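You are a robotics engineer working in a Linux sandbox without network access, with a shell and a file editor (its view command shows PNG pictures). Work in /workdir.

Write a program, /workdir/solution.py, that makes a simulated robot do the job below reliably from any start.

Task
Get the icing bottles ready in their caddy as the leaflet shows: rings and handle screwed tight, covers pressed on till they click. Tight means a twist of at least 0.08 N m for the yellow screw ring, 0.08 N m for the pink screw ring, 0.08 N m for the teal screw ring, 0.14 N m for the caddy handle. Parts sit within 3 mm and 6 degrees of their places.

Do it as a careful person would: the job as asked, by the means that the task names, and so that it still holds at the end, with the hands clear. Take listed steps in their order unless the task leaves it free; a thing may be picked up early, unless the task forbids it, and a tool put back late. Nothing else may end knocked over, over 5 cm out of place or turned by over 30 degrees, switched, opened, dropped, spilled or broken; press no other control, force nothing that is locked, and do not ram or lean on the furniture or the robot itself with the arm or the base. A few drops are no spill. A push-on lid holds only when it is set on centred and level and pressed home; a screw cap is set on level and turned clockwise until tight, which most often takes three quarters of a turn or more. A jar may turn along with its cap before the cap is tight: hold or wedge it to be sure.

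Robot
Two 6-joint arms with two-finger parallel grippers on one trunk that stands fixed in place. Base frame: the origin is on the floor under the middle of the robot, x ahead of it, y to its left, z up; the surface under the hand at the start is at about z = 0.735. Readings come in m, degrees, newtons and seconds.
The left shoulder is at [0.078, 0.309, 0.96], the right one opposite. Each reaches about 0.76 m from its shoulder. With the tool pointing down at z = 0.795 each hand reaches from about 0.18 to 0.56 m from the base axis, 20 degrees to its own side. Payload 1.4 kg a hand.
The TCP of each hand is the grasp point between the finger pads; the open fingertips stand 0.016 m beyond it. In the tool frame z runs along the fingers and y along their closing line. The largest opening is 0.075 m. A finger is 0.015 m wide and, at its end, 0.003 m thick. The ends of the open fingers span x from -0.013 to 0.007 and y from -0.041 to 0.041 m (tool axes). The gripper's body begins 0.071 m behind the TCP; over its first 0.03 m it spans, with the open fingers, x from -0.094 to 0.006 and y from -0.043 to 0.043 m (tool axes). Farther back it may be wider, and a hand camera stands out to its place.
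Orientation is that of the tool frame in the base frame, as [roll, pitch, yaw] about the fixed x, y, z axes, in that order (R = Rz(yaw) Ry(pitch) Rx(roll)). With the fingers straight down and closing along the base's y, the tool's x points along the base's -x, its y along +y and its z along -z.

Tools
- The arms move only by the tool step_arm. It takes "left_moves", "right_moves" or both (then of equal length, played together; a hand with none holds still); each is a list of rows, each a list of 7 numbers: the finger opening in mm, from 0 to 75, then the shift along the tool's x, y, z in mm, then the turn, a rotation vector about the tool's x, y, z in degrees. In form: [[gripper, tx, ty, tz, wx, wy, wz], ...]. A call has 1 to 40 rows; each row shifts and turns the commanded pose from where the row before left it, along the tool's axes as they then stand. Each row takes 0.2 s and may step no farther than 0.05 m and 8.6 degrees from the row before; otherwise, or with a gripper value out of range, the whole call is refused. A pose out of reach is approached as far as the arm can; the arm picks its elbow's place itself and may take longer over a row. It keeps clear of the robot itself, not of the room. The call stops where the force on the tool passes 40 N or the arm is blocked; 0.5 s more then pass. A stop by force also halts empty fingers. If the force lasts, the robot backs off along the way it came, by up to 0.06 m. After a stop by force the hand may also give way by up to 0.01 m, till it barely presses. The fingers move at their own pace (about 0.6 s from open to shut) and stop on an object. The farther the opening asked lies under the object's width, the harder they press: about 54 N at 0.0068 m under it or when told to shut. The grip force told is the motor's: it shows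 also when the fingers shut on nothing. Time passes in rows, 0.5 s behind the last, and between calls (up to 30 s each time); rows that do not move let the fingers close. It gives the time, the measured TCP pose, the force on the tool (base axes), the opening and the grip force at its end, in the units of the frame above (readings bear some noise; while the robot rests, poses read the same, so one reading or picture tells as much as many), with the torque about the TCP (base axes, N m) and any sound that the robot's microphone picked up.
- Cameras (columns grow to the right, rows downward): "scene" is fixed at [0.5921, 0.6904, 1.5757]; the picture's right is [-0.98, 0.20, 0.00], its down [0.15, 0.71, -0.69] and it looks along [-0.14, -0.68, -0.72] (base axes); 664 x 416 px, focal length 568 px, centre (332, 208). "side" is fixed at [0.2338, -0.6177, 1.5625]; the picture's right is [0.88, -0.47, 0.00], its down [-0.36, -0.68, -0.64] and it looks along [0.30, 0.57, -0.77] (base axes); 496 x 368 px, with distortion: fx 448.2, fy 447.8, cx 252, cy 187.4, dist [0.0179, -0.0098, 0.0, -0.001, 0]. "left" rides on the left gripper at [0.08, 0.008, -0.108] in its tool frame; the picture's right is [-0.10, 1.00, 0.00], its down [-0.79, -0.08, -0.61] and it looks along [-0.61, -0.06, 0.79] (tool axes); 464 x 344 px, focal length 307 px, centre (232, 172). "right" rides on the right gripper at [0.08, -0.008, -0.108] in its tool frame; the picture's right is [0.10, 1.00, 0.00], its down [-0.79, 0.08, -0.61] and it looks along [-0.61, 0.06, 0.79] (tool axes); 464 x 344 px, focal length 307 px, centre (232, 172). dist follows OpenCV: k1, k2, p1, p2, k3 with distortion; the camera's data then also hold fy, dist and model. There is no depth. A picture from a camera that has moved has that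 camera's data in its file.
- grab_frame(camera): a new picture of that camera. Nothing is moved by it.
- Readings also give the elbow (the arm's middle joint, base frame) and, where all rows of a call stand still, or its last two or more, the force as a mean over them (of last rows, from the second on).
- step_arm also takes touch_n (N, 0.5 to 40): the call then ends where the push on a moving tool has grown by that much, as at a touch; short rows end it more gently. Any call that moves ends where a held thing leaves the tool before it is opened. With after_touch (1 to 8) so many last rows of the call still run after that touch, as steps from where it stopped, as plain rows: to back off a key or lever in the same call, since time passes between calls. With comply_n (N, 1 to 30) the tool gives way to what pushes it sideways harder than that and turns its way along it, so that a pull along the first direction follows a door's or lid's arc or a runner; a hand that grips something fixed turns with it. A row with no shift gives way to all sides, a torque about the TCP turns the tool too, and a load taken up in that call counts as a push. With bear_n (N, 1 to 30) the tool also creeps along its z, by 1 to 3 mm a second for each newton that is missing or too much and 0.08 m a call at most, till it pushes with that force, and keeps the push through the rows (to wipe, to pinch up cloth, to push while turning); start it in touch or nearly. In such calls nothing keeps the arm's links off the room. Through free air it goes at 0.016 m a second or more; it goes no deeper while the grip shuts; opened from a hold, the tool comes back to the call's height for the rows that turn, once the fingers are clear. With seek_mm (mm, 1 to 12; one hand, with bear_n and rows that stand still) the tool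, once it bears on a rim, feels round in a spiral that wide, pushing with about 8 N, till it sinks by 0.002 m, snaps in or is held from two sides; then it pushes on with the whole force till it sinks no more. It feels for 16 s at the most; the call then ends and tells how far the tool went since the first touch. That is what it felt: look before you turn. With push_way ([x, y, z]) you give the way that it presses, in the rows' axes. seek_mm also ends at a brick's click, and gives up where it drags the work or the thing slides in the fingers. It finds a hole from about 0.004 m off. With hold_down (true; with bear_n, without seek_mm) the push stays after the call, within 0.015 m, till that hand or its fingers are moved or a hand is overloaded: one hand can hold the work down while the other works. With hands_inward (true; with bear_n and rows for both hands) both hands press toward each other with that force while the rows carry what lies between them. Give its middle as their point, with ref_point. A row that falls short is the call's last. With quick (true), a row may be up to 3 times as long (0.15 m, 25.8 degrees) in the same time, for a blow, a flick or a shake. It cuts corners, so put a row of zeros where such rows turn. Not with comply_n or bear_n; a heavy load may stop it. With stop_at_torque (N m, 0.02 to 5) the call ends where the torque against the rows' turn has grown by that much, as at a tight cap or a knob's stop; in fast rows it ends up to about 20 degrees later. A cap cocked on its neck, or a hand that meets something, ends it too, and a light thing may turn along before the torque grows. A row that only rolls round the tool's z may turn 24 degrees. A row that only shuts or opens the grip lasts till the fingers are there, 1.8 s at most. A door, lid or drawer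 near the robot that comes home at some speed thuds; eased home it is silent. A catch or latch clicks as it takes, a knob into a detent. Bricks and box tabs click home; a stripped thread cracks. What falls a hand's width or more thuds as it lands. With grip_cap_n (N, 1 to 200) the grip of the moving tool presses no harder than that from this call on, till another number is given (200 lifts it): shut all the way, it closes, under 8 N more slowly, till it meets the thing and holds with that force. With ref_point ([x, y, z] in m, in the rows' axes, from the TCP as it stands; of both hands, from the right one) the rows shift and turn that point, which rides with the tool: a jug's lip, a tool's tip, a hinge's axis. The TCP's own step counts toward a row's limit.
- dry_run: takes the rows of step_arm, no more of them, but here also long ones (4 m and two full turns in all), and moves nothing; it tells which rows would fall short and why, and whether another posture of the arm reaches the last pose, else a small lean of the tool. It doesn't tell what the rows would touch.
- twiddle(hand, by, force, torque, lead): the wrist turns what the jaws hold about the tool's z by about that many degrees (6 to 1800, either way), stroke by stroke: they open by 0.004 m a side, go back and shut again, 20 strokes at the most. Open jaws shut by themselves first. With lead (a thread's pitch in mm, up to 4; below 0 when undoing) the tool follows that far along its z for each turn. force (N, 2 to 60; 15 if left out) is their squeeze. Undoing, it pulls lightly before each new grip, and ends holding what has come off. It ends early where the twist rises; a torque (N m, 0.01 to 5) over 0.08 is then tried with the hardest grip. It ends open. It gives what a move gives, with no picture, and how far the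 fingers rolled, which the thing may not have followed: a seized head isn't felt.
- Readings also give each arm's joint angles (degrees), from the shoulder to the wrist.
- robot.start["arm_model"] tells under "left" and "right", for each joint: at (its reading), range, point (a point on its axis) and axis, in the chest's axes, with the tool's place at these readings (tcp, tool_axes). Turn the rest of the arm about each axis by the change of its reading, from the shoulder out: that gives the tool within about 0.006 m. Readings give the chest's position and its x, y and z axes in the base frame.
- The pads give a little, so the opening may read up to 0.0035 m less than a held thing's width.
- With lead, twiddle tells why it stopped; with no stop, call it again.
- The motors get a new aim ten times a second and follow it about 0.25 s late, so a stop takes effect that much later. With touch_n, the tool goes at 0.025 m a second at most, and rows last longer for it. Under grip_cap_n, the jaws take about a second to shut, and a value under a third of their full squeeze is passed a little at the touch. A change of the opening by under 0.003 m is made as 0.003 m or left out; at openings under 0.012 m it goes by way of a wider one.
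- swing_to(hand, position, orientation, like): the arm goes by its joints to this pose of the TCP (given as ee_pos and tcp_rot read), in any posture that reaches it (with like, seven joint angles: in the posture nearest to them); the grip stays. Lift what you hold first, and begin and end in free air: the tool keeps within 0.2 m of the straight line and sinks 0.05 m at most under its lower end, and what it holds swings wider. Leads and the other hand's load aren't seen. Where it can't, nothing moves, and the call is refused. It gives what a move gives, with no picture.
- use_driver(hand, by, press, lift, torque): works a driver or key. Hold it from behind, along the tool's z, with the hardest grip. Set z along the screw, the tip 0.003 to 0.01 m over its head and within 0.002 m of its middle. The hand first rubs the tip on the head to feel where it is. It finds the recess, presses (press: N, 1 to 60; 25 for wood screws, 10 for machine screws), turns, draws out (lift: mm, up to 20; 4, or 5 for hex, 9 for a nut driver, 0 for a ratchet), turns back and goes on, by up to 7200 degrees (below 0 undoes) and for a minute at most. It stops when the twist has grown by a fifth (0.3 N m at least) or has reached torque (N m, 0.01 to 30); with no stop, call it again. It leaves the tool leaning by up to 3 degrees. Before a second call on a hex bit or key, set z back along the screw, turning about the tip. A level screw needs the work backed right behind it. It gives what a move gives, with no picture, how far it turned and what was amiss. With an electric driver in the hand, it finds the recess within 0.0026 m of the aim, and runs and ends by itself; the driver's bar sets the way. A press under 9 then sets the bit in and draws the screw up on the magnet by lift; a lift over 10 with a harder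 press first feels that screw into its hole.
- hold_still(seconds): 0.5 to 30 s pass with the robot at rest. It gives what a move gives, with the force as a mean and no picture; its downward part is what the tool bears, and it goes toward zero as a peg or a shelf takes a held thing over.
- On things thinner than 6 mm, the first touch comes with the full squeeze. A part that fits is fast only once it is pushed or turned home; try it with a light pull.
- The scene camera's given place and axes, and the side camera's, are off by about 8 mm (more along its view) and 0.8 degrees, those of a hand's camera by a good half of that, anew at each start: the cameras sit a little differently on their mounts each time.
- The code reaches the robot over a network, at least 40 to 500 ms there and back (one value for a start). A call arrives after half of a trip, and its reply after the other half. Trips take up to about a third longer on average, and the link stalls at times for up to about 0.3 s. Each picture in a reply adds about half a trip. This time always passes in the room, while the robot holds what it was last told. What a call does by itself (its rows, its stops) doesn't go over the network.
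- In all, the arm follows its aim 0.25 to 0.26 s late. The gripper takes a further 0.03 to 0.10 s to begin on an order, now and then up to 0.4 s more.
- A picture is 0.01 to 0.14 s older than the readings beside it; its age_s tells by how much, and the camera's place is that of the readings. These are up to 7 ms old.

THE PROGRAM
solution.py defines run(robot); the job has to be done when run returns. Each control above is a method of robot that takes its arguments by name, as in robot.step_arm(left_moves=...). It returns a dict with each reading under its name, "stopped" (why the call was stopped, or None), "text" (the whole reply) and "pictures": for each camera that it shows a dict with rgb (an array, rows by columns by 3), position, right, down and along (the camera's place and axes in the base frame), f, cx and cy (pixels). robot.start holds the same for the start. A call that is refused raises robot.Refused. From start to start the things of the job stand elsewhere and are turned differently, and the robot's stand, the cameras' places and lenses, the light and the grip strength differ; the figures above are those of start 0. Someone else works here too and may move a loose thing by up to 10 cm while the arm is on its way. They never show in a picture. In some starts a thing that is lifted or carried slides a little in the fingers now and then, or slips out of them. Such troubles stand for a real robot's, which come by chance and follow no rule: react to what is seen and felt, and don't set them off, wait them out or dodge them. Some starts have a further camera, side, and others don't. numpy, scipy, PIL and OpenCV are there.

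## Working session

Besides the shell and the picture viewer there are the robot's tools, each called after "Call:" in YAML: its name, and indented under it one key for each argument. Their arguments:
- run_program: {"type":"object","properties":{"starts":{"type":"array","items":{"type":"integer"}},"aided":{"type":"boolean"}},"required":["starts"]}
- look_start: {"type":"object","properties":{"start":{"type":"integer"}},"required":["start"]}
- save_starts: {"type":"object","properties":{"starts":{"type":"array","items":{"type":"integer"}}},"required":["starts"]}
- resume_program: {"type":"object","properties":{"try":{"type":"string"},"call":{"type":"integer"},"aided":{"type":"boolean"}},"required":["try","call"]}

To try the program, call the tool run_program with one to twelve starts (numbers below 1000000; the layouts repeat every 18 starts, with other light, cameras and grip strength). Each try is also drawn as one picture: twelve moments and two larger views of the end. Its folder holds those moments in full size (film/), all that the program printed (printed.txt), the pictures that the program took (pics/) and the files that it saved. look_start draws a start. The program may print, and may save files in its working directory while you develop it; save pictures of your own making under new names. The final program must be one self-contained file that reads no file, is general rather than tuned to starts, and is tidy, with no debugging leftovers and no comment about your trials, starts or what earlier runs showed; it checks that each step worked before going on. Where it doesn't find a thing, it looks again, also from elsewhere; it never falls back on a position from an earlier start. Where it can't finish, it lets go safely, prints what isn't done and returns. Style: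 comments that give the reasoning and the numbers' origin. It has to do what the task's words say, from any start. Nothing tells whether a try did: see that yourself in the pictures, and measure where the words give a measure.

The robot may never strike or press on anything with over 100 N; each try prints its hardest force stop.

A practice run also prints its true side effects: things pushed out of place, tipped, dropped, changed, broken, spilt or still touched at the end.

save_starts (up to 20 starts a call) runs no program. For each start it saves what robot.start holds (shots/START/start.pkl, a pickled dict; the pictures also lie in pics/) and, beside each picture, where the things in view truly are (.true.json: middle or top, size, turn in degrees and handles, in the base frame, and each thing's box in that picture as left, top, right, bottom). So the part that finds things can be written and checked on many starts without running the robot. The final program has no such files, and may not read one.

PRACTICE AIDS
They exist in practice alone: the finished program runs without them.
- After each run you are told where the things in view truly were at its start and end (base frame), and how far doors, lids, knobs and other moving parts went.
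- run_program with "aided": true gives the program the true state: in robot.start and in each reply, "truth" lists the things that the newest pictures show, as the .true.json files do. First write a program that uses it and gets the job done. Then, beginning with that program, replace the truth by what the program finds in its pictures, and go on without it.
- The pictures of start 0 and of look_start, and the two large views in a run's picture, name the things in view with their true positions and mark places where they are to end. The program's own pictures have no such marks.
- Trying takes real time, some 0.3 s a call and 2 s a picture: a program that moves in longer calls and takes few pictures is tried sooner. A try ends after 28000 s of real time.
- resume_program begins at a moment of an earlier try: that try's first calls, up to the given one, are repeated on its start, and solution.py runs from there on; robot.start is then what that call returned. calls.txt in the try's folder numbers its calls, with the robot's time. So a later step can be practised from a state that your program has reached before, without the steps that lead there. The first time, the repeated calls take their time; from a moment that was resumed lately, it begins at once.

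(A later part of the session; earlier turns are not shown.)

```bash
cd /workdir && cat src/h_plan.py
```

```text
# ---------------------------------------------------------------- choosing how to hold a part

# Grips across each kind: how far along its axis, the part's width there (mm) and the point of the pads.
GRIPS = {
    "bottle": [(62, 44, DEEP), (67, 44, TIP), (70, 44, EDGE)],
    "nozzle": [(12.5, 18, SHALLOW), (8, 18.1, TIP), (15, 17.5, EDGE)],
    "ring": [(11.5, 32.4, SHALLOW), (4.5, 32.4, SHALLOW), (8, 32.4, TIP), (14, 32.4, EDGE)],
    "cover": [(11.5, 24.3, SHALLOW), (5, 24.3, TIP), (17, 23.3, TIP), (23, 20, BRINK)],
    "handle": [(149, 29.8, SHALLOW), (149, 29.8, TIP), (149, 29.8, EDGE), (105, 11.9, SHALLOW), (105, 11.9, TIP),
               (45, 11.9, TIP)],
    "brush": [(56, 11.6, SHALLOW), (78, 11.4, SHALLOW), (58, 11.6, TIP)],
}
# The rests in which a part may be put down on its way, to be taken anew.
WAY_RESTS = {"bottle": (0, 1), "nozzle": (0,), "ring": (0, 2), "cover": (0, 1), "handle": (0,), "brush": (1,)}
# Each open finger stands this far off the part: twice what the arm may land off.
FINGER_GAP = 7 * MM
# Costs are about 1 for an easy pose and 4 for a tight one. Putting a part down on the way costs DETOUR more, and a grip
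# that is tight in several ways at once is AWKWARD.
DETOUR, AWKWARD = 2.5, 12
PAD_COSTS = {DEEP: 0, SHALLOW: 0, TIP: 2, EDGE: 14, BRINK: 10}


def about(part, angles):
    """Clockwise turns about the upright through a part's middle."""
    axis = shift(*part.middle)
    return axis @ turn(Z, -np.asarray(angles)) @ inv(axis)


def is_shaky(arm):
    """Whether the pads have a part only by their edges: it was taken so, or it is small and has slid across its axis."""
    slip = arm.load.parent.local[:3, 3] - PADS
    return arm.by_tips or arm.load.kind != "bottle" and norm(np.cross(slip, arm.in_hand[:3, Z])) > 5.5 * MM


def rescue_holds(bottle):
    """Further holds for a fallen bottle, good only for getting it into the open.

    They are nearer to its foot, or on its round neck, where the fingers need less room and may come from any side.
    """
    leans, from_pad = np.arange(-176, 180, 8) * DEG, shift(*np.multiply(TIP, -MM))
    along, lean = grid(np.array([8, 24, 42]) * MM, leans)
    low = shift(0, 0, along) @ leaning(0, lean) @ from_pad
    low = low[gap_between(carried(low, BODY_BALLS), bottle.balls) > 3 * MM]
    neck = shift(0, 0, 88 * MM) @ leaning(*grid(np.arange(0, 90, 10) * DEG, leans)) @ from_pad
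    fingers = carried(neck, finger_balls(23.8 * MM))
    # The neck begins 81 mm over the foot.
    neck = neck[(fingers[..., Z] - fingers[..., 3]).min(1) > 82 * MM]
    return [(pose, 44 * MM, 4, True) for pose in low] + [(pose, 23.8 * MM, 8, True) for pose in neck]


class Holds:
    """Poses of the tool relative to a part, up to a turn about the part's axis, with the part's width between the pads."""

    def __init__(self, part, holder=None):
        holds = [(shift(0, 0, along * MM) @ leaning(0, lean), width * MM, pad)
                 for along, width, pad in GRIPS[part.kind] for lean in np.arange(-180, 180, 4) * DEG]
        if part.kind == "cover":
            # Held by its ends, a cover can be taken with the hand leaning across it.
            holds += [(shift(0, 0, part.length / 2) @ turn(X, math.pi / 2), part.length, pad) for pad in (TIP, BRINK)]
        holds = [(pose @ shift(*np.multiply(pad, -MM)), width, pad) for pose, width, pad in holds]
        holds = [(pose, width, PAD_COSTS[pad], pad in (EDGE, BRINK)) for pose, width, pad in holds
                 if gap_between(carried(pose, BODY_BALLS), part.balls) > 3 * MM
                 and gap_between(carried(pose, finger_balls(width)), part.balls[part.balls[:, 3] > 0.75 * width]) > 3 * MM]
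        if part.fallen:
            holds += rescue_holds(part)
        if holder:
            # A part that is held as planned but for a few millimetres can go where it was planned to.
            planned = inv(shift(*PADS) @ part.local)
            slip = step_of(inv(shift(*PADS)) @ part.parent.local)
            near = norm(slip[:3]) < 6 * MM and norm(slip[3:]) < 12 * DEG
            holds += [(pose, holder.width, cost, is_shaky(holder))
                      for pose, cost in ((planned, 8 if near else 60), (inv(holder.in_hand), 0))]
        self.poses, self.width, self.cost, self.shaky = (np.array(column) for column in zip(*holds))
        self.square = part.kind == "bottle"


def pose_costs(arm, tools, widths, posts, lift):
    """How awkward each tool pose is, with the fingers open round a part; infinite if it can't be had or lifted from."""
    q = arm.chain.ik(tools)
    cost, room = np.full(len(q), np.inf), arm.chain.joint_room(q)
    rows = room > 2 * DEG
    room[rows] = np.minimum(room[rows], arm.chain.joint_room(arm.chain.ik(shift(0, 0, lift) @ tools[rows])) + DEG)
    for width in set(widths):
        rows = np.nonzero((room > 2 * DEG) & (widths == width))[0]
        bulk, fingers = arm_balls(arm.chain, q[rows]), carried(tools[rows], finger_balls(width + 2 * FINGER_GAP))
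        above = (height(bulk) > 2 * MM) & (height(fingers) > 0.5 * MM)
        rows, bulk, fingers = rows[above], bulk[above], fingers[above]
        gap = np.min([gap_to_posts(np.concatenate([bulk, fingers], 1), posts), height(bulk) + 2 * MM,
                      gap_to_posts(bulk, STAND) - 15 * MM], 0)
        lean = np.arccos(np.clip(-tools[rows, Z, Z], -1, 1))
        # Costs rise near things and near the joints' limits, with the hand's lean, and as its closing line slopes.
        cost[rows] = (np.where(gap > 2.5 * MM, 5 / (1 + (gap / (6 * MM)) ** 2), np.inf)
                      + 3 / (1 + (room[rows] / (5 * DEG)) ** 2)
                      + (lean / (45 * DEG)) ** 2 + 8 * tools[rows, Z, Y] ** 2 + arm.aversion(q[rows]))
    return cost


class Grips:
    """Every way in which either arm can hold a part at each of some spots. local is the part's pose at a spot.

    The closing line may slope by 21 degrees, or by 41 in a thorough search, which also goes in finer steps. A square
    part has only four ways to each hold, so it is always allowed the steeper slope.
    """

    def __init__(self, room, holds, spots, local, posts, lift, allowed=True, thorough=False):
        step, slope = (90, 0.66) if holds.square else (2, 0.66) if thorough else (10, 0.36)
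        tools = local @ turn(Z, np.arange(0, 360, step) * DEG) @ holds.poses[:, None]
        from_above = (np.abs(tools[..., Z, Y]) < slope) & (tools[..., Z, Z] < 0.1)
        self.hold, spin = np.nonzero(from_above & np.reshape(allowed, (-1, 1)))
        self.spots, self.tools, self.holds = spots, tools[self.hold, spin], holds
        self.cost = self.costs_at(room, spots, self.tools, posts, lift)

    def costs_at(self, room, spots, tools, posts, lift):
        """The cost for each arm, spot and way, worked out a few thousand at a time to spare memory."""
        shape, widths = (len(spots), len(self.hold)), self.holds.width[self.hold]
        cost = np.zeros((2,) + shape)
        for first in range(0, cost[0].size, 4000):
            spot, way = np.divmod(np.arange(first, min(first + 4000, cost[0].size)), shape[1])
            cost[:, spot, way] = [pose_costs(arm, spots[spot] @ tools[way], widths[way], posts, lift) for arm in room.arms]
        return cost + self.holds.cost[self.hold] / 2

    def by_hold(self):
        """The least cost for each arm, spot and hold."""
        return np.stack([self.cost[..., self.hold == k].min(-1, initial=np.inf) for k in range(len(self.holds.width))], -1)

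    def best(self, arm, hold, spot_costs=0):
        """The cost and the tool pose of the best way for one arm and hold, counting a further cost for each spot."""
        cost = np.where(self.hold == hold, self.cost[arm] + np.reshape(spot_costs, (-1, 1)), np.inf)
        if not cost.size:
            return np.inf, None
        spot, way = np.unravel_index(cost.argmin(), cost.shape)
        return cost[spot, way], self.spots[spot] @ self.tools[way]


def free_spots(room, part, rest):
    """Spots in the open, within easy reach, for a part in one of its rests."""
    local, period = RESTS[part.kind][rest]
    cells = cells_in((0.27, -0.36), (0.63, 0.37), 0.03)
    gap = gap_to_posts(np.column_stack([cells, np.full(len(cells), 0.03)])[:, None], room.posts([part]))
    cells = cells[np.argsort(-gap + 0.02 * norm(cells[:, :2] - (0.42, 0)))[:140]]
    which, yaw = grid(np.arange(len(cells)), np.arange(0, max(period, 1), 15 if period < 360 else 20) * DEG)
    grip = apply(local, UP * GRIPS[part.kind][0][0] * MM)
    spots = shift(*cells[which].T) @ turn(Z, yaw) @ shift(*-grip[:2])
    balls = carried(spots @ local, part.balls)
    on_map = np.clip((balls[..., :2] - WORK_AREA[0]) / CELL, 0, np.array(room.free_table.shape) - 1)
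    i, j = np.moveaxis(on_map.astype(int), -1, 0)
    good = (room.free_table[i, j] > balls[..., 3] + 0.02).all(1) & (gap_to_posts(balls, room.posts([part])) > 0.02)
    # Of many spots a spread-out few will do.
    kept = np.unique(which[good])
    return spots[good & np.isin(which, kept[::math.ceil(len(kept) / 30) or 1])]


def way_stops(room, part, holds, posts):
    """For each rest that a part may be put down in, the grips at the free spots."""
    return {rest: Grips(room, holds, free_spots(room, part, rest), RESTS[part.kind][rest][0], posts, 0.015)
            for rest in WAY_RESTS[part.kind]}


def first_grips(room, part, holds, but=()):
    """The ways to take a part where it is, as if some others weren't there, and its pose once the pads have it."""
    # The hand should come straight down past a bottle's top, and has to draw the brush straight out of its stand.
    lift, posts = {"bottle": 0.055, "brush": 0.04}.get(part.kind, 0.015), room.posts([part, *but])
    # If there is no other way, the hand comes in slanting, and a small part is taken askew: the pads turn it square.
    searches = [(False, lift, 0), (True, lift, 0), (True, 0.6 * lift, 0), (True, 0.3 * lift, 0)]
    for thorough, lift, skew in searches + [(True, 0.005, skew) for skew in (20, -20, 30, -30) if part.length < 0.04]:
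        squared = about(part, skew * DEG) @ part.T
        grips = Grips(room, holds, np.eye(4)[None], squared, posts, lift, thorough=thorough)
        if grips.cost.min(initial=np.inf) < (AWKWARD if thorough else 3):
            break
    return grips, squared


class Plan:
    """The cheapest way from where a part is to its seat, if need be by way of the table; with no seat, into the open.

    For a part that lies free it gives the arm, the tool's pose and the width to grip; for a held part the tool's pose
    at which to let go, and whether that is at the seat (rest is None) or on the table.
    """

    def __init__(self, room, part, seat=None):
        holder = next((arm for arm in room.arms if arm.load is part), None)
        holds = Holds(part, holder)
        self.stack = seat.stack if seat and part.rest is None else []
        # For each arm and hold: the cost of getting it, and the least cost from there on.
        start, onward = np.full((2, 2, len(holds.width)), np.inf)
        if holder:
            start[room.arms.index(holder), -2:] = 0
        else:
            here, squared = first_grips(room, part, holds, self.stack)
            start = here.by_hold()[:, 0]
        ends = []
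        if seat:
            final = seat.grips(room, holds)
            ends, onward = [(final, 0, None)], final.by_hold()[:, 0]
        if (start + onward).min() > DETOUR + 2.5:
            # A part that is left for later must be within reach once the caddy is full, 0.14 m tall and 0.16 m across.
            full = [] if seat else [(*room.parts[0].middle[:2], *room.parts[0].middle[:2], 0.08, TABLE_Z + 0.14)]
            stops = way_stops(room, part, holds, room.posts([part]) + full)
            costs = {rest: stop.by_hold() for rest, stop in stops.items()}
            for _ in range(3):
                # It is best left in its usual rest, in which it can't roll off.
                values = {rest: (cost + (onward[:, None] if seat else 10 * rest)).min((0, 2)) + DETOUR
                          for rest, cost in costs.items()}
                for rest, cost in costs.items():
                    onward = np.minimum(onward, (cost + values[rest][:, None]).min(1, initial=np.inf))
            ends += [(stops[rest], values[rest], rest) for rest in stops]
        self.cost = (start + onward).min()
        if np.isinf(self.cost):
            raise Trouble(f"no way was found to move the {part.name}")
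        index, hold = np.unravel_index((start + onward).argmin(), start.shape)
        self.arm, self.width, self.shaky = room.arms[index], holds.width[hold], holds.shaky[hold]
        _, self.tool, self.rest = min(((*grips.best(index, hold, value), rest) for grips, value, rest in ends),
                                      key=lambda end: end[0])
        self.then = self.tool @ inv(holds.poses[hold])
        if not holder:
            self.tool = here.best(index, hold)[1]
            self.in_hand = inv(self.tool) @ squared


@contextmanager
def as_if_filled(seats):
    """Let plans see these seats' parts in their places for a while."""
    saved = [(seat.part, seat.part.parent, seat.part.local) for seat in seats]
    for seat in seats:
        seat.part.parent, seat.part.local = seat, np.eye(4)
    try:
        yield
    finally:
        for part, parent, local in saved:
            part.parent, part.local = parent, local


def in_the_way(room, seats):
    """The loose parts that can be taken now but hardly when their turn comes, and those that keep the hand from others."""
    def cost(part, but=()):
        return first_grips(room, part, Holds(part), but)[0].cost.min(initial=np.inf)

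    parts = [seat.part for seat in seats]
    loose = [part for part in parts if part.rest is not None and part.kind != "brush"]
    for part in loose:
        with as_if_filled(seats[:parts.index(part)]):
            later = cost(part)
        if later < AWKWARD:
            continue
        if cost(part) < later - 2 * DETOUR:
            yield part
        # The hand and its camera reach about 0.2 m from the fingertips.
        near = [other for other in loose if other is not part and norm(other.middle - part.middle) < 0.2]
        if cost(part, near) < later - 2 * DETOUR:
            yield from sorted(near, key=lambda other: (cost(part, [other]), norm(other.middle - part.middle)))


# For each kind, in mm over the foot of what bears it: where its foot comes to rest when it is set on, the top of what it
# has to be lowered past, and where the close fit begins.
LEVELS = {"bottle": (POCKET_FLOOR, CADDY_TOP, CADDY_TOP), "nozzle": (94, 102, 102), "ring": (92, 127.7, 95),
          "cover": (100.5, 127.7, 108), "handle": (35.4, 42, 42), "brush": (POCKET_FLOOR, CADDY_TOP, CADDY_TOP)}
# The threads, as felt and seen: the turn from being set on to their end (deg), and how far that draws the part down (mm).
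THREADS = {"ring": (1695, 8.6), "handle": (1440, 5.4)}
# About as far as a hand can turn in the grip that it carried the part in.
FIRST_STROKE = 50 * DEG
# The fits leave under 1 mm of play and have no chamfer, and the arm lands up to 3 mm off. So these parts go in tilted (deg),
# with the low edge of the foot (mm from the axis) set back (mm) from the wall that it will be slid against.
LEAD_IN = {"bottle": (9, 26.5, 4.5), "brush": (12, 5.5, 2.5), "nozzle": (10, 8.3, -2.2)}


class Seat(Frame):
    """Where a part belongs, on the caddy or on a bottle. It is lowered into it from depth above; the close fit begins at rim.

    stack is what stands beneath it. turned is how far the part has been screwed on, and pushed how much of that
    was against the thread's end. fast tells that it needs no more screwing or pressing.
    """

    def __init__(self, part, parent, at=(0, 0), stack=()):
        level, top, rim = np.multiply(LEVELS[part.kind], MM)
        super().__init__(shift(*np.multiply(at, MM), level), parent)
        self.part, self.depth, self.rim, self.stack = part, top - level, rim - level, list(stack)
        self.thread, self.travel = np.multiply(THREADS.get(part.kind, (0, 0)), (DEG, MM))
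        self.turned, self.pushed, self.fast = 0.0, 0.0, False

    @property
    def filled(self):
        return self.part.parent is self

    def leads(self, tools):
        """For tool poses relative to the seat: each way to tilt the part for its entry, and the slide that goes with it."""
        tilt, edge, back = LEAD_IN[self.part.kind]
        # A bottle leads with a corner. Round parts tilt about the closing line, round which they are also least surely known.
        square = self.part.kind == "bottle"
        angles = np.radians([45, 135, 225, 315] if square else [90, -90])
        ways = turn(Z, np.add.outer(angles, bearing(tools[..., :3, Y]) * (not square)))
        tilted = shift((edge - back) * MM) @ turn(Y, tilt * DEG) @ shift(-edge * MM)
        return ways @ tilted @ inv(ways), ways @ shift(back * MM) @ inv(ways)

    def grips(self, room, holds):
        """The fingers have to stay above the part's foot, and a hand near level can't be lined up by its wrist."""
        fingers = carried(holds.poses, finger_balls(0.02))
        upright = (-holds.poses[:, Z, Z] > (-0.1 if self.part.kind == "handle" else 0.4)) & (np.abs(holds.poses[:, Z, Y]) < 0.2)
        allowed = upright & ((fingers[..., Z] - fingers[..., 3]).min(1) > 0.5 * MM)
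        posts, lift = room.posts([self.part] + self.stack), self.depth + 0.01
        grips = Grips(room, holds, self.T[None], np.eye(4), posts, lift, allowed)
        if self.thread:
            # What is screwed on gets its first turn in the same grip, so that the thread has it when the fingers open.
            turned = grips.costs_at(room, self.T @ turn(Z, -FIRST_STROKE * np.array([0.5, 1])), grips.tools, posts, 0)
            grips.cost = np.maximum(grips.cost, turned.max(1, keepdims=True))
        if self.part.kind in LEAD_IN:
            rim = self.T[None] @ shift(0, 0, self.rim)
            tilted = [grips.costs_at(room, rim, lead @ grips.tools, posts, 0.015) for lead in self.leads(grips.tools)[0]]
            grips.cost = np.maximum(grips.cost, np.min(tilted, 0))
        grips.cost += 12 * holds.shaky[grips.hold]
        return grips


def seats_in_order(parts):
    """The leaflet's steps: bottles, nozzles, rings, covers, handle, brush. Nozzles and covers fit any bottle."""
    kinds = {kind: [part for part in parts if part.kind == kind] for kind in RESTS}
    caddy, bottles = kinds["caddy"][0], {part.colour: part for part in kinds["bottle"]}
    # The far bottle is served first, while nothing yet stands on those before it.
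    colours = sorted(bottles, key=lambda colour: -apply(caddy.T, np.r_[POCKETS[colour], 0] * MM)[X])
    seats = [Seat(bottles[colour], caddy, POCKETS[colour]) for colour in colours]
    stacks = [[bottles[colour]] for colour in colours]
    for layer in (kinds["nozzle"], sorted(kinds["ring"], key=lambda ring: colours.index(ring.colour)), kinds["cover"]):
        for part, stack in zip(layer, stacks):
            seats.append(Seat(part, stack[0], stack=stack))
            stack.append(part)
    return seats + [Seat(kinds["handle"][0], caddy), Seat(kinds["brush"][0], caddy, BRUSH_HOLE)]
```

```bash
cd /workdir && cat src/spy.py src/go.py src/exp11.py q5.py replay.py final.py; sed -n 1,60p src/a_geo.py
```

```text
import pickle as _pk, traceback as _tb, time as _time, os as _os, sys as _sys, types as _ty
class Spy:
    """development only: logs every call"""
    def __init__(s,robot):
        s._r=robot; s.start=robot.start; s.Refused=robot.Refused; s._f=open('log.pkl','wb'); s.n=0; s.seen={}; s.last=robot.start; s.truth=robot.start.get('truth'); s._put('start',{},robot.start)
    def _put(s,name,k,r):
        r=dict(r); r['cpu']=_time.process_time(); r['n']=s.n
        if 'time_s' in r: s.last=r
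        if r.get('truth') and name=='grab_frame': s.truth=r['truth']
        for t in r.get('truth') or []:
            if s.n<140: s.seen[t['name'],tuple(t['centre'])]=t
        if 'pictures' in r: r['pictures']={c:{a:b for a,b in d.items() if a!='rgb'} for c,d in r['pictures'].items()}
        _pk.dump((name,k,r),s._f); s._f.flush()
    def note(s,tag,data=None): _pk.dump(('note',tag,data),s._f)
    def __getattr__(s,name):
        f=getattr(s._r,name)
        def call(**k):
            try: r=f(**k)
            except s.Refused as e:
                _pk.dump(('refused',name,(k,str(e))),s._f); raise
            s.n+=1; s._put(name,k,r); return r
        return call
class _P(_pk.Pickler):
    def persistent_id(s,o):
        if isinstance(o,type) and globals().get(o.__name__) is o: return o.__name__
        if type(o).__name__ in('Spy','Fake','Replay'): return 'robot'
    def reducer_override(s,o):
        if type(o).__name__=='Picture': return (_blank,(type(o),),dict(o.__dict__,maps={}))
        if globals().get(type(o).__name__) is type(o): return (_blank,(type(o),),o.__dict__)
        return NotImplemented
import copyreg as _cr
def _blank(c): return object.__new__(c)
class _P(_P):
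    def persistent_id(s,o): return '_blank' if o is _blank else super().persistent_id(o)
def dump(o,f): _P(open(f,'wb')).dump(o)
def undump(f,robot=None):
    class U(_pk.Unpickler):
        def persistent_load(s,p): return robot if p=='robot' else globals()[p]
    return U(open(f,'rb')).load()
_log=[None]
def say(*a):
    if _log[0] is None: _log[0]=open('say.txt','w')
    print(*a,file=_log[0],flush=True)
U6=np.repeat([MM,DEG],3); np.set_printoptions(precision=1,suppress=True,linewidth=200,floatmode='fixed')
_NAMES={'bottle caddy':'caddy','piping nozzle':'nozzle','nozzle cover':'cover','caddy handle':'handle','nozzle brush':'brush'}
def tname(t): return _NAMES.get(t['name'],t['name'].replace(' icing','').replace(' screw',''))
def true_of(robot,part,fresh=False):
    T=[t for t in (robot.last.get('truth') if fresh else robot.truth) or [] if tname(t)==part.name]
    return min(T,key=lambda t:norm(part.middle-t['centre'])) if T else None
def tstr(robot,part,fresh=False):
    t=true_of(robot,part,fresh)
    return '-' if t is None else '%s y%d t%d foot %.0f'%((part.middle-t['centre'])/MM,t['yaw'],t['tilt'],(t['foot_top_z'][0]-TABLE_Z)/MM)
_nfit=[0]
def say_fit(room,pairs,support):
    robot=room.arms[0].robot; pics=list(dict.fromkeys(p for p,_ in pairs)); parts=list(dict.fromkeys(b for _,b in pairs))
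    say('   fit@%d'%robot.n,' '.join('%s %s'%(b.kind[:3],'/'.join('%.2f(%d)'%(s.mean() if len(s) else 0,len(s)) for (p,c),s in zip(pairs,support) if c is b)) for b in parts if hasattr(b,'kind')),'fix',*[p.frame.parent.local[:3,3]/MM for p in pics],'| err',tstr(robot,parts[0]))
    _os.makedirs('fits',exist_ok=True)
    for k,pic in enumerate(pics):
        im=cv2.resize(pic.rgb,None,fx=2,fy=2,interpolation=cv2.INTER_CUBIC)
        for b in parts:
            P=outline(pic,b,room.bodies,3)[0]
            for p in pic.project(apply(b.T,P))[0]: cv2.circle(im,(int((p[0]*2+.5)*16),int((p[1]*2+.5)*16)),12,(255,0,0),-1,cv2.LINE_AA,4)
        cv2.imwrite('fits/%04d_%d.jpg'%(robot.n,k),im[::-1,::-1,::-1])

Arm.force=property(lambda s:np.array(s.reply[s.hand+"_contact_force"]))
def say_step(room,seats):
    robot=room.arms[0].robot; i=14-len(seats); room.seats=seats
    if i==0: say('survey errors',*[tstr_all(robot,p) for p in room.parts])
    dump(room,'ck%02d_%d.pkl'%(i,robot.n)); say('== step',i,seats[0].part.name,'t %.0f'%robot.last['time_s'],'call',robot.n)
def tstr_all(robot,part):
    T=[t for t in robot.seen.values() if tname(t)==part.name]
    return '%.0f'%(min(norm((part.middle-t['centre'])[:2]) for t in T)/MM) if T else '-'
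_run=run
def run(robot):
    try: _run(Spy(robot))
    except Exception as e: say(_tb.format_exc()); print(repr(e))
_START=int(_os.getcwd().split('start')[-1]) if 'start' in _os.getcwd() else 1
_rng=np.random.default_rng(_START)
_sio=seats_in_order
def seats_in_order(parts): return _sio(parts)[:3]
def _topple(room,part):
    arm=min(room.arms,key=lambda a:norm((part.middle-a.chain.base[:3,3])[:2])); foot=part.T[:3,3].copy()
    radial=bearing(part.middle-arm.chain.base[:3,3])
    if norm((part.middle-arm.chain.base[:3,3])[:2])<0.53 or _START==703: return
    arm.set_fingers(0); best=None
    for k in range(300):
        d=radial+_rng.choice([-1,1])*90*DEG+_rng.normal()*(12+k/10)*DEG; u=np.array([np.cos(d),np.sin(d),0])
        T=[shift(*(foot+UP*0.088+u*r))@leaning(radial,(40+20*_rng.random())*DEG if r==0 and 0 else 58*DEG)@shift(0,0,-0.006) for r in(-0.045,0.0,0.055)]
        q=arm.chain.ik(np.array(T))
        if not (arm.chain.joint_room(q)>3*DEG).all(): continue
        end=np.array([[*(foot+r*u)[:2],TABLE_Z+0.022,0.022] for r in(0.04,0.07,0.1,0.11)])
        if gap_to_posts(end,room.posts([part])[6:])<0.002 or gap_to_posts(bulk_of(arm,q),room.posts([part])).min()<0.008 or end[:,0].max()>max(0.675,foot[0]+0.005): continue
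        best=T; break
    say('  TOPPLE',part.name,foot/MM,'dir %.0f'%(d/DEG),best is not None)
    if best is None: return
    path=above(arm,T[0],0.06); room.make_way(arm,path); room.travel(arm,path[-1]); arm.go(T[0],0.4); arm.go(T[2],0.8); rise(arm,0.08)
    find_again(room,part)
_persist=persist
def persist(room,seats):
    try: _topple(room,seats[0].part)
    except Trouble as e: say('TOPPLE T.',e); recover(room,e)
    dump(room,'tp%d.pkl'%(3-len(seats))); _persist(room,seats)
_pu=pick_up
def pick_up(room,part,plan):
    say('  (shaky %s, width %.0f along %.0f slope %.0f at %s rest %s)'%(plan.shaky,plan.width/MM,apply(inv(plan.in_hand),PADS)[2]/MM,np.arcsin(abs(plan.tool[Z,Y]))/DEG,part.middle/MM,part.rest)); _pu(room,part,plan)
# negatives: support of a nozzle imagined on a bare bottle, in replayed pictures of the bottles' inspections
from r3 import *
from replay import Replay
os.chdir('/workdir/tmp'); G['_log'][0]=open('/dev/null','w'); G['say_fit']=lambda *a:0
V=[]; _ex=G['examine']
def examine(room,pics,parts,reaches=(12,8,5,3,2)):
    s=_ex(room,pics,parts,reaches)
    b=parts[0]
    if b.kind=='bottle' and isinstance(b.parent,Seat) and len(pics)>1:
        n=Part('nozzle'); st=Seat(n,b); r=[]
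        with held_fast([p.frame.parent for p in pics]+[b,room.parts[0].parent]):
            for mm,deg,re in((0.6,0.7,(3,2)),(3,4,(12,8,5,3,2))):
                n.attach(st,np.eye(4),mm,(deg,deg,0)); room.parts.append(n); r.append(_ex(room,pics,[n],re)[n]); room.parts.pop()
        V.append(r); print(np.round(r,2).tolist(),n.offset()/U6,flush=True)
    return s
G['examine']=examine
for run in sys.argv[1:]:
    ck=glob.glob('/workdir/runs/%s/ck00_*'%run)[0]; R=Replay('/workdir/runs/'+run,int(ck.split('_')[-1][:-4])); room=undump(ck,R); seats=room.seats
    try:
        for k in range(3): persist(room,seats); seats.pop(0)
    except R.End as e: print(run,e)
from fake import *
class Replay:
    """answers with a run's logged replies; strict=False lets the arguments differ"""
    class Refused(Exception): pass
    class End(BaseException): pass
    def __init__(s,run,skip=0):
        s.run=run; s.L=[x for x in load(run) if x[0]!='note']; s.start=s.last=with_rgb(run,s.L[0][2]); s.i=skip; s.truth=s.start.get('truth'); s.off=None
    @property
    def n(s): return s.i
    def note(s,*a): pass
    def __getattr__(s,name):
        if name.startswith('_'): raise AttributeError(name)
        def call(**k):
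            s.i+=1
            if s.i>=len(s.L): raise s.End('log ends')
            n,a,r=s.L[s.i]
            if n=='refused': raise s.Refused(r[1])
            if n!=name or set(a)!=set(k): raise s.End(f'call {s.i}: {name} {list(k)} but logged {n} {list(a)}')
            if 'time_s' in r: s.last=r
            if name=='grab_frame' and r.get('truth'): s.truth=r['truth']
            return with_rgb(s.run,r)
        return call
import re,glob,ast,sys
src=''.join(open(f).read().rstrip('\n')+'\n\n\n' for f in sorted(glob.glob('/workdir/src/[a-z]_*.py'))).rstrip('\n')+'\n'
out=''.join(l for l in src.splitlines(True) if not re.search(r'\bsay(_fit|_step)?\(',l))
open(sys.argv[1],'w').write(out)
t=ast.parse(out)
used={n.id for n in ast.walk(t) if isinstance(n,ast.Name) and isinstance(n.ctx,ast.Load)}|{n.attr for n in ast.walk(t) if isinstance(n,ast.Attribute) and isinstance(n.ctx,ast.Load)}
defs={n.name for n in ast.walk(t) if isinstance(n,(ast.FunctionDef,ast.ClassDef))}|{n.id for n in ast.walk(t) if isinstance(n,ast.Name) and isinstance(n.ctx,ast.Store)}|{n.attr for n in ast.walk(t) if isinstance(n,ast.Attribute) and isinstance(n.ctx,ast.Store)}|{a.asname or a.name for n in ast.walk(t) if isinstance(n,(ast.Import,ast.ImportFrom)) for a in n.names}
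import builtins
args={a.arg for n in ast.walk(t) if isinstance(n,ast.arguments) for a in n.args+n.kwonlyargs+[x for x in(n.vararg,n.kwarg) if x]}|{n.name for n in ast.walk(t) if isinstance(n,ast.ExceptHandler)}
print('unused',sorted(defs-used)); print('undefined',sorted({n.id for n in ast.walk(t) if isinstance(n,ast.Name)}-defs-args-set(dir(builtins))))
for f in ast.walk(t):
    if isinstance(f,ast.FunctionDef):
        L={n.id for n in ast.walk(f) if isinstance(n,ast.Name) and isinstance(n.ctx,ast.Load)}
        u=({n.id for n in ast.walk(f) if isinstance(n,ast.Name) and isinstance(n.ctx,ast.Store)}|{a.arg for a in f.args.args})-L-{'_','self'}
        if u: print(f.name,u)
print(len(out.splitlines()),'lines; longest',sorted((len(l),i+1) for i,l in enumerate(out.splitlines()))[-12:])
"""Get the icing bottles ready in their caddy, as the leaflet shows.

The leaflet's steps: bottles into their pockets, a nozzle on each, the ring of each bottle's colour screwed tight, the
covers pressed on till they click, the handle screwed tight, the brush into its hole.

The fits leave under a millimetre of play, while the arms are soft and stand some degrees off their readings. So:
- Everything is measured by fitting the parts' outlines to the hand cameras' pictures. The first fits, to the caddy and
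  the fingers, also give the errors of the joints and of the cameras' mounts.
- The arms are steered joint by joint, allowing for friction and sag, and while one hand sets a part in, the other
  watches from the side.
- A step counts only once it is seen, felt or heard to have worked. After any trouble the part is looked for again and
  the step is planned anew from there.

Lengths are in metres and angles in radians, unless a comment says otherwise.
"""
import math
from contextlib import contextmanager, suppress
from itertools import combinations, islice, product

import cv2
import numpy as np
from scipy.optimize import least_squares
from scipy.spatial import ConvexHull
from scipy.spatial.transform import Rotation

MM = 0.001
DEG = math.pi / 180
# The height of the table, as the task gives it.
TABLE_Z = 0.735
UP = np.array([0.0, 0.0, 1.0])
X, Y, Z = 0, 1, 2


class Trouble(Exception):
    """A step didn't work out; it is tried anew from what a fresh look shows."""


# ---------------------------------------------------------------- poses (4x4, also in stacks)

def unit(v):
    return np.asarray(v, float) / np.linalg.norm(v, axis=-1, keepdims=True)


def norm(v):
    return np.linalg.norm(v, axis=-1)


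def wrap(angle, period=2 * math.pi):
    return (angle + period / 2) % period - period / 2


def shift(x=0, y=0, z=0):
    """The pose that moves by so much."""
    T = np.zeros(np.broadcast(x, y, z).shape + (4, 4)) + np.eye(4)
    T[..., X, 3], T[..., Y, 3], T[..., Z, 3] = x, y, z
    return T


def turn(axis, angle):
    """The pose that turns about X, Y or Z."""
```

```bash
cd /workdir && cat src/b_vis.py | sed -n 1,390p
```

```text
# ---------------------------------------------------------------- shapes, frames and fitting them to pictures

class Piece:
    """A bit of a part (corners in mm): a convex solid, a flat rim that faces one way, or an open line.

    look tells what lies inside its outline: "any", "dark" (darker than outside), a colour, or None if it only hides.
    """

    def __init__(self, corners, look, facing=None, line=False):
        self.corners, self.look, self.facing, self.line = np.asarray(corners, float) * MM, look, facing, line
        self.middle = self.corners.mean(0)
        self.radius = norm(self.corners - self.middle).max()
        solid = facing is None and not line
        self.planes = np.unique(ConvexHull(self.corners).equations.round(5), axis=0) if solid else None


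def lathe(profile, n=32, at=(0, 0)):
    """Points on rings round an upright axis, each ring given as (radius, z)."""
    angles = np.arange(n) * 2 * math.pi / n
    return [(at[0] + r * math.cos(a), at[1] + r * math.sin(a), z) for r, z in profile for a in angles]


def octagons(profile, at=(0, 0)):
    """The corners of level squares with cut corners, each given as (half width, cut, z)."""
    return [(at[0] + sx * a, at[1] + sy * b, z) for half, cut, z in profile for sx in (-1, 1) for sy in (-1, 1)
            for a, b in ((half, half - cut), (half - cut, half))]


def twists_of(T):
    """Motion (shift at the origin, turn) per shift along and turn about each of a pose's own axes."""
    R = T[:3, :3]
    return np.block([[R, np.cross(T[:3, 3], R.T).T], [np.zeros((3, 3)), R]])


class Frame:
    """A pose relative to a parent, and how far it may be off."""

    def __init__(self, local, parent=None, shape=(), mm=0, deg=0):
        self.local, self.parent, self.shape = local, parent, shape
        self.expect(mm, deg)

    def expect(self, mm=0, deg=0):
        """Let fits move the frame by about so much, along and about its own axes, from where it is now."""
        self.prior = self.local
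        self.sigma = np.r_[np.broadcast_to(mm, 3) * MM, np.broadcast_to(deg, 3) * DEG]

    @property
    def T(self):
        return self.local if self.parent is None else self.parent.T @ self.local

    def unknowns(self):
        """What can move this frame, each with the motion (shift at the origin, turn) that its six numbers give."""
        return (self.parent.unknowns() if self.parent else []) + ([(self, twists_of(self.T))] if self.sigma.any() else [])

    def offset(self):
        return step_of(inv(self.prior) @ self.local)

    def correct(self, step):
        self.local = self.local @ nudge(step)


@contextmanager
def held_fast(frames):
    """Keep fits from moving these frames for a while."""
    saved = [(frame, frame.sigma) for frame in frames]
    for frame, _ in saved:
        frame.sigma = np.zeros(6)
    try:
        yield
    finally:
        for frame, sigma in saved:
            frame.sigma = sigma


class Rider:
    """A frame as it rode on its parent at one moment; all riders of a frame share its relative pose."""

    def __init__(self, frame, parent):
        self.frame, self.parent, self.shape = frame, parent, frame.shape

    @property
    def T(self):
        return self.parent.T @ self.frame.local

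    def unknowns(self):
        return self.parent.unknowns() + ([(self.frame, twists_of(self.T))] if self.frame.sigma.any() else [])


class TrueChain(Chain):
    """An arm as it truly stands: each joint is some degrees off its reading, by an amount that fits can find.

    Pictures of known places show the tool's position to be read rightly in one posture, with the hand pointing down
    ahead of the shoulder, whatever these amounts are. So they come with a shift of the whole arm that cancels them there.
    """

    def __init__(self, side):
        super().__init__(side)
        self.plain, self.sigma = Chain(side), np.zeros(6)
        self.tcp = self.tcp + (0, 0, 2.7 * MM)
        self.stand = self.base @ nudge([1.3 * MM, 0, -1.6 * MM, -0.12 * DEG * side, -0.87 * DEG, 0])
        self.gauge = shift(0.393, -0.291 * side, 0.97) @ TOOL_DOWN
        self.gauge_q = self.plain.ik(self.gauge)
        self.correct(np.zeros(6))

    def offset(self):
        return self.zero

    def correct(self, step):
        self.zero = self.zero + step
        error = self.plain.fk(self.gauge_q + self.zero)[:3, 3] - self.gauge[:3, 3]
        self.base = shift(*-error) @ self.stand
        self.base_shift = -self.plain.jacobian(self.gauge_q, self.gauge[:3, 3]) * np.repeat([1, 0], 3)[:, None]

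    def joint_room(self, q):
        """How far the nearest joint is from its limit, or the elbow from straight (rad); below 0 if out of reach."""
        # The wrist's pitch lags more and more over the last degrees of its range, so these don't count.
        room = np.minimum(q - LOW, HIGH - 5 * DEG * (np.arange(6) == PITCH) - q).min(-1)
        # The shift doesn't make the arm any longer, so the elbow may truly be straighter than it reads.
        turret, shoulder, elbow = np.moveaxis((q + self.zero)[..., :PITCH], -1, 0)
        out, up = (UPPER * part(shoulder) + FORE * part(shoulder + elbow - FORE_BEND) for part in (np.sin, np.cos))
        wrist = np.stack([out * np.cos(turret), out * np.sin(turret) * self.side, up], -1) + (self.base - self.stand)[:3, 3]
        bend = np.minimum(q[..., ELBOW] - FORE_BEND - 8 * DEG, bend_for(norm(wrist)) - 5 * DEG)
        return np.nan_to_num(np.minimum(room, bend / 2), nan=-1.0)


class Posture:
    """The tool's pose at given joint angles; it can be a frame's parent."""

    def __init__(self, chain, q):
        self.chain, self.q, self.zero = chain, q, None

    @property
    def T(self):
        if self.zero is not self.chain.zero:
            self.zero, self.tool = self.chain.zero, self.chain.fk(self.q)
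        return self.tool

    def unknowns(self):
        return [(self.chain, self.chain.twists(self.q) + self.chain.base_shift)] if self.chain.sigma.any() else []


# Colours are told by a = ln(red/green), b = ln(green/blue), by how red a wood is (a - 0.71 b) and by ln(brightness), once
# the picture is balanced so that the table reads TABLE_COLOUR. The ranges enclose pixels sampled from each material.
TABLE_COLOUR = np.array([200.0, 165.0, 115.0])
ANY = (-9, 9)
COLOURS = {
    "table": ((0.06, 0.3), (0.235, 0.5), (-0.15, -0.005), (4.6, 9)),
    "glare": ((0, 0.3), (0.1, 0.5), (-9, 0.02), (5.25, 9)),
    "brown": ((0.15, 0.45), (0.16, 0.5), (0, 0.2), (3.4, 5.35)),
    "yellow": ((-0.05, 0.32), (0.6, 9), ANY, (4, 9)),
    "pink": ((0.28, 9), (-0.2, 0.19), (0.2, 9), (4.3, 9)),
    "teal": ((-9, -0.25), (-0.02, 0.4), ANY, (3.6, 9)),
    "blue": ((-9, -0.12), (-0.6, -0.06), ANY, (3.4, 9)),
    "white": ((-0.08, 0.11), (-0.08, 0.19), ANY, (4.75, 9)),
    "grey": ((-0.1, 0.2), (-0.12, 0.255), ANY, (4.1, 9)),
}


def ramp(value, low, high):
    """0 up to low, 1 from high on, rising evenly between."""
    return np.clip((value - low) / (high - low), 0, 1)


def tones(rgb):
    """The four measures of COLOURS. The 8 that is added keeps the grain of dark pixels from counting as a hue."""
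    red, green, blue = np.moveaxis(np.log(rgb + 8), -1, 0)
    return red - green, green - blue, red - 1.71 * green + 0.71 * blue, np.maximum(np.maximum(red, green), blue)


def likeness(tone, look):
    """0 to 1: how well tones lie within a colour's ranges, whose borders are blurred by about the pixels' noise."""
    like = 1.0
    for value, (low, high), soft in zip(tone, COLOURS[look], (0.03, 0.03, 0.02, 0.12)):
        like = like * ramp(np.minimum(value - low, high - value), -soft, soft)
    return like


def white_balance(pictures):
    """The gains that give the table, the commonest bright orange in the pictures, its known hue."""
    rgb = np.vstack([pic.rgb[::4, ::4].reshape(-1, 3) for pic in pictures]).astype(np.float32)
    a, b, _, bright = tones(rgb)
    wood = (np.abs(a - 0.18) < 0.13) & (np.abs(b - 0.35) < 0.14) & (bright > 5.05) & (rgb.max(1) < 250)
    gain = TABLE_COLOUR / np.median(rgb[wood], 0) if wood.sum() > 500 else np.ones(3)
    return gain / gain.mean()


class Picture:
    """A picture and the frame of the camera that took it. hiders are the bodies that ride before that camera."""

    def __init__(self, data, frame, hiders=(), gain=(1, 1, 1)):
        self.frame, self.hiders, self.gain, self.maps = frame, list(hiders), np.float32(gain), {}
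        self.f = data["f"]
        self.centre = np.array([data["cx"], data["cy"]]) - 0.5
        self.rgb = cv2.GaussianBlur(np.asarray(data["rgb"], np.uint8), (0, 0), 0.6)
        self.size = np.array(self.rgb.shape[1::-1])

    def map(self, look):
        """For each pixel, 0 to 255: how much it is of a colour, an "edge", or a dark "spot"."""
        if look not in self.maps:
            rgb = self.rgb * self.gain
            shade = np.log(rgb.mean(2) + 25)
            if look == "edge":
                like = ramp(np.hypot(*np.gradient(cv2.GaussianBlur(shade, (0, 0), 1.0))), 0.015, 0.09)
            elif look == "spot":
                like = ramp(cv2.morphologyEx(shade, cv2.MORPH_BLACKHAT, np.ones((11, 11))), 0.12, 0.36)
            else:
                like = likeness(tones(cv2.GaussianBlur(rgb, (0, 0), 0.6)), look)
            self.maps[look] = (255 * like).astype(np.uint8)
        return self.maps[look]

    @property
    def eye(self):
        return self.frame.T[:3, 3]

    def project(self, points):
        """The pixels and the depths of points."""
        Q = apply(inv(self.frame.T), points)
        return Q[..., :2] / np.maximum(Q[..., 2:], MM) * self.f + self.centre, Q[..., 2]

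    def ray(self, uv):
        xy = (np.asarray(uv, float) - self.centre) / self.f
        return np.concatenate([xy, np.ones(xy.shape[:-1] + (1,))], -1) @ self.frame.T[:3, :3].T

    def on_level(self, uv, z):
        """Where the sight lines of pixels meet a level plane."""
        way = self.ray(uv)
        return self.eye + way * ((z - self.eye[Z]) / way[..., Z:])

    def sample(self, uv):
        return pick(self.rgb, uv) * self.gain


def pick(image, uv):
    """The image's values at any array of places. OpenCV takes them in rows of limited length."""
    flat = uv.reshape(-1, 2).astype(np.float32)
    rows = np.pad(flat, ((0, -len(flat) % 256 or 256), (0, 0))).reshape(-1, 256, 2)
    values = cv2.remap(image, rows, None, cv2.INTER_LINEAR, borderMode=cv2.BORDER_REPLICATE)
    return values.reshape((-1,) + image.shape[2:])[:len(flat)].reshape(uv.shape[:-1] + image.shape[2:]).astype(np.float32)


def hidden_by(piece, eyes, points, grow):
    """Which of the sight lines from the eyes to the points (in the piece's frame) pass through the piece."""
    eyes, length = np.broadcast_to(eyes, points.shape), norm(points - eyes)
    way = (points - eyes) / length[:, None]
    along = np.clip((way * (piece.middle - eyes)).sum(1), 0, length)
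    near = norm(eyes + way * along[:, None] - piece.middle) < piece.radius + grow
    hidden = np.zeros(len(points), bool)
    if near.any():
        normals = piece.planes[:, :3].T
        slope = way[near] @ normals
        cut = (grow - eyes[near] @ normals - piece.planes[:, 3]) / np.where(np.abs(slope) < 1e-9, 1e-9, slope)
        enter = np.where(slope < 0, cut, 0).max(1).clip(0)
        leave = np.where(slope >= 0, cut, np.inf).min(1)
        hidden[near] = enter < np.minimum(leave, length[near] - MM - 3 * max(grow, 0))
    return hidden


def unhidden(eyes, points, bodies, grow):
    """Which sight lines pass all the bodies with some room to spare."""
    eyes, clear = np.broadcast_to(eyes, points.shape), np.ones(len(points), bool)
    for body in bodies:
        into = inv(body.T)
        for piece in body.shape:
            if piece.planes is not None and clear.any():
                clear[clear] = ~hidden_by(piece, apply(into, eyes[clear]), apply(into, points[clear]), grow)
    return clear


def in_sight(pic, points, others):
    """Which points lie in the picture with none of the other bodies before them."""
    uv, depth = pic.project(points)
    keep = (depth > 0.01) & (uv > 3).all(1) & (uv < pic.size - 4).all(1)
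    keep[keep] = unhidden(pic.eye, points[keep], others, 1.2 * MM)
    return keep


def outline(pic, body, others=(), spacing=2.0):
    """Visible outline points of a body in its own frame, their outward normals in the picture, their piece numbers."""
    T = body.T
    eye = apply(inv(T), pic.eye)
    P, N, K = [np.zeros((0, 3))], [np.zeros((0, 2))], [np.zeros(0, int)]
    for k, piece in enumerate(body.shape):
        # Lines are the edges of a hand as its own camera sees them.
        if (piece.look is None or piece.line != (body in pic.hiders)
                or piece.facing is not None and unit(eye - piece.middle) @ piece.facing < 0.15):
            continue
        uv, depth = pic.project(apply(T, piece.corners))
        if depth.min() < 0.01 or (uv.max(0) < 0).any() or (uv.min(0) > pic.size).any():
            continue
        if piece.line:
            a = np.arange(len(uv) - 1)
            b = a + 1
        else:
            a = cv2.convexHull(uv.astype(np.float32), returnPoints=False).ravel()
            b = np.roll(a, -1)
        edge = uv[b] - uv[a]
        length = norm(edge) + 1e-9
        run = np.r_[0, np.cumsum(length)]
        s = np.arange(spacing / 2, run[-1], max(spacing, run[-1] / 160))
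        i = np.searchsorted(run, s) - 1
        t = ((s - run[i]) / length[i])[:, None]
        t = t * depth[a[i], None] / (t * depth[a[i], None] + (1 - t) * depth[b[i], None])
        points = piece.corners[a[i]] * (1 - t) + piece.corners[b[i]] * t
        seen = np.ones(len(s), bool)
        # A rim lies in its body's surface, so it is tested a little above that.
        probe = points if piece.facing is None else points + piece.facing * 1.5 * MM
        for own in body.shape:
            if own is not piece and own.planes is not None and not piece.line:
                seen &= ~hidden_by(own, eye, probe, -0.1 * MM)
        P.append(points[seen])
        N.append((np.column_stack([edge[i, 1], -edge[i, 0]]) / length[i, None])[seen])
        K.append(np.full(seen.sum(), k))
    P, N, K = np.vstack(P), np.vstack(N), np.concatenate(K)
    keep = in_sight(pic, apply(T, P), [other for other in list(others) + pic.hiders if other is not body])
    return P[keep], N[keep], K[keep]


def edges_near(pic, body, uv, N, K, reach):
    """Along each outline normal, in half pixels: where the picture has edges, and how much each is like the part's."""
    s = np.arange(-reach - 2.5, reach + 2.6, 0.5)
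    line = uv[:, None] + N[:, None] * s[None, :, None]
    across = np.column_stack([N[:, 1], -N[:, 0]])[:, None]
    colour = sum(pic.sample(line + across * k) for k in (-1, 0, 1)) / 3
    change = (colour[:, 2:] - colour[:, :-2])[:, 4:-4]
    slope = norm(change)
    contrast = slope / (colour.mean(2)[:, 5:-5] + 40)
    # Wood grain and noise stay under a contrast of about 0.07.
    weight = contrast ** 2 / (contrast ** 2 + 0.07 ** 2) * (0.7 + 0.5 * np.minimum(contrast, 0.6))
    looks = np.array([piece.look for piece in body.shape])[K]
    for look in set(looks):
        rows = looks == look
        if look == "dark":
            weight[rows] *= change[rows].sum(2) > 0
        elif look != "any":
            like = likeness(tones(colour[rows]), look)
            weight[rows] *= 0.1 + 0.9 * np.clip(like[:, :-10] - 0.8 * like[:, 10:], 0, 1)
    before, here, after = slope[:, :-2], slope[:, 1:-1], slope[:, 2:]
    fraction = np.clip(0.5 * (before - after) / np.minimum(before - 2 * here + after, -1e-9), -1, 1)
    return s[6:-6] + 0.5 * fraction, ((here >= before) & (here > after)) * weight[:, 1:-1]


def fit(pairs, others=(), reaches=(10, 6, 3, 2)):
    """Move all uncertain frames until each (picture, body) outline lies on the picture's edges.

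    Edges are looked for within each reach (pixels) in turn. Returns for each pair how well each point is borne out, 0 to 1.
    """
    index = {}
    for pic, body in pairs:
        for unknown, _ in pic.frame.unknowns() + body.unknowns():
            index.setdefault(unknown, 6 * len(index))
    sigma = np.concatenate([np.zeros(0)] + [unknown.sigma for unknown in index])
    support = [np.zeros(0)] * len(pairs)
    for reach in reaches:
        seen = []
        for i, (pic, body) in enumerate(pairs):
            P, N, K = outline(pic, body, others)
            support[i] = np.zeros(0)
            if len(P) >= 3:
                uv = pic.project(apply(body.T, P))[0]
                seen.append((i, P, N, uv) + edges_near(pic, body, uv, N, K, reach + 1))
        for width in np.maximum(reach * np.array([0.6, 0.4, 0.3]), 0.6):
            H, pulls = np.eye(len(sigma)), np.zeros(len(sigma))
            for i, P, N, first_uv, at, score in seen:
                pic, body = pairs[i]
                points = apply(body.T, P)
                uv, depth = pic.project(points)
                miss = at - ((uv - first_uv) * N).sum(1)[:, None]
                like = score / (1 + (miss / width) ** 2) ** 2
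                best = np.arange(len(like)), like.argmax(1)
                support[i] = like[best]
                rate = np.column_stack([N, -(N * (uv - pic.centre)).sum(1) / pic.f]) * (pic.f / depth)[:, None]
                rate = rate @ pic.frame.T[:3, :3].T
                rate = np.hstack([rate, np.cross(points, rate)])
                moves = np.zeros((6, len(sigma)))
                for sign, frame in ((1, body), (-1, pic.frame)):
                    for unknown, twists in frame.unknowns():
                        moves[:, index[unknown]:index[unknown] + 6] += sign * twists
                moves *= sigma
                # Neighbouring points share their errors, so four of them count as one.
                weight = support[i] / (4 * max(0.6, width / 2) ** 2)
                H += moves.T @ (rate.T @ (rate * weight[:, None])) @ moves
                pulls += moves.T @ (rate.T @ (weight * miss[best]))
            if index:
                off = np.concatenate([unknown.offset() for unknown in index]) / np.where(sigma > 0, sigma, np.inf)
                step = np.linalg.solve(H, pulls - off) * sigma
                for unknown, k in index.items():
                    unknown.correct(step[k:k + 6])
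    return support
```

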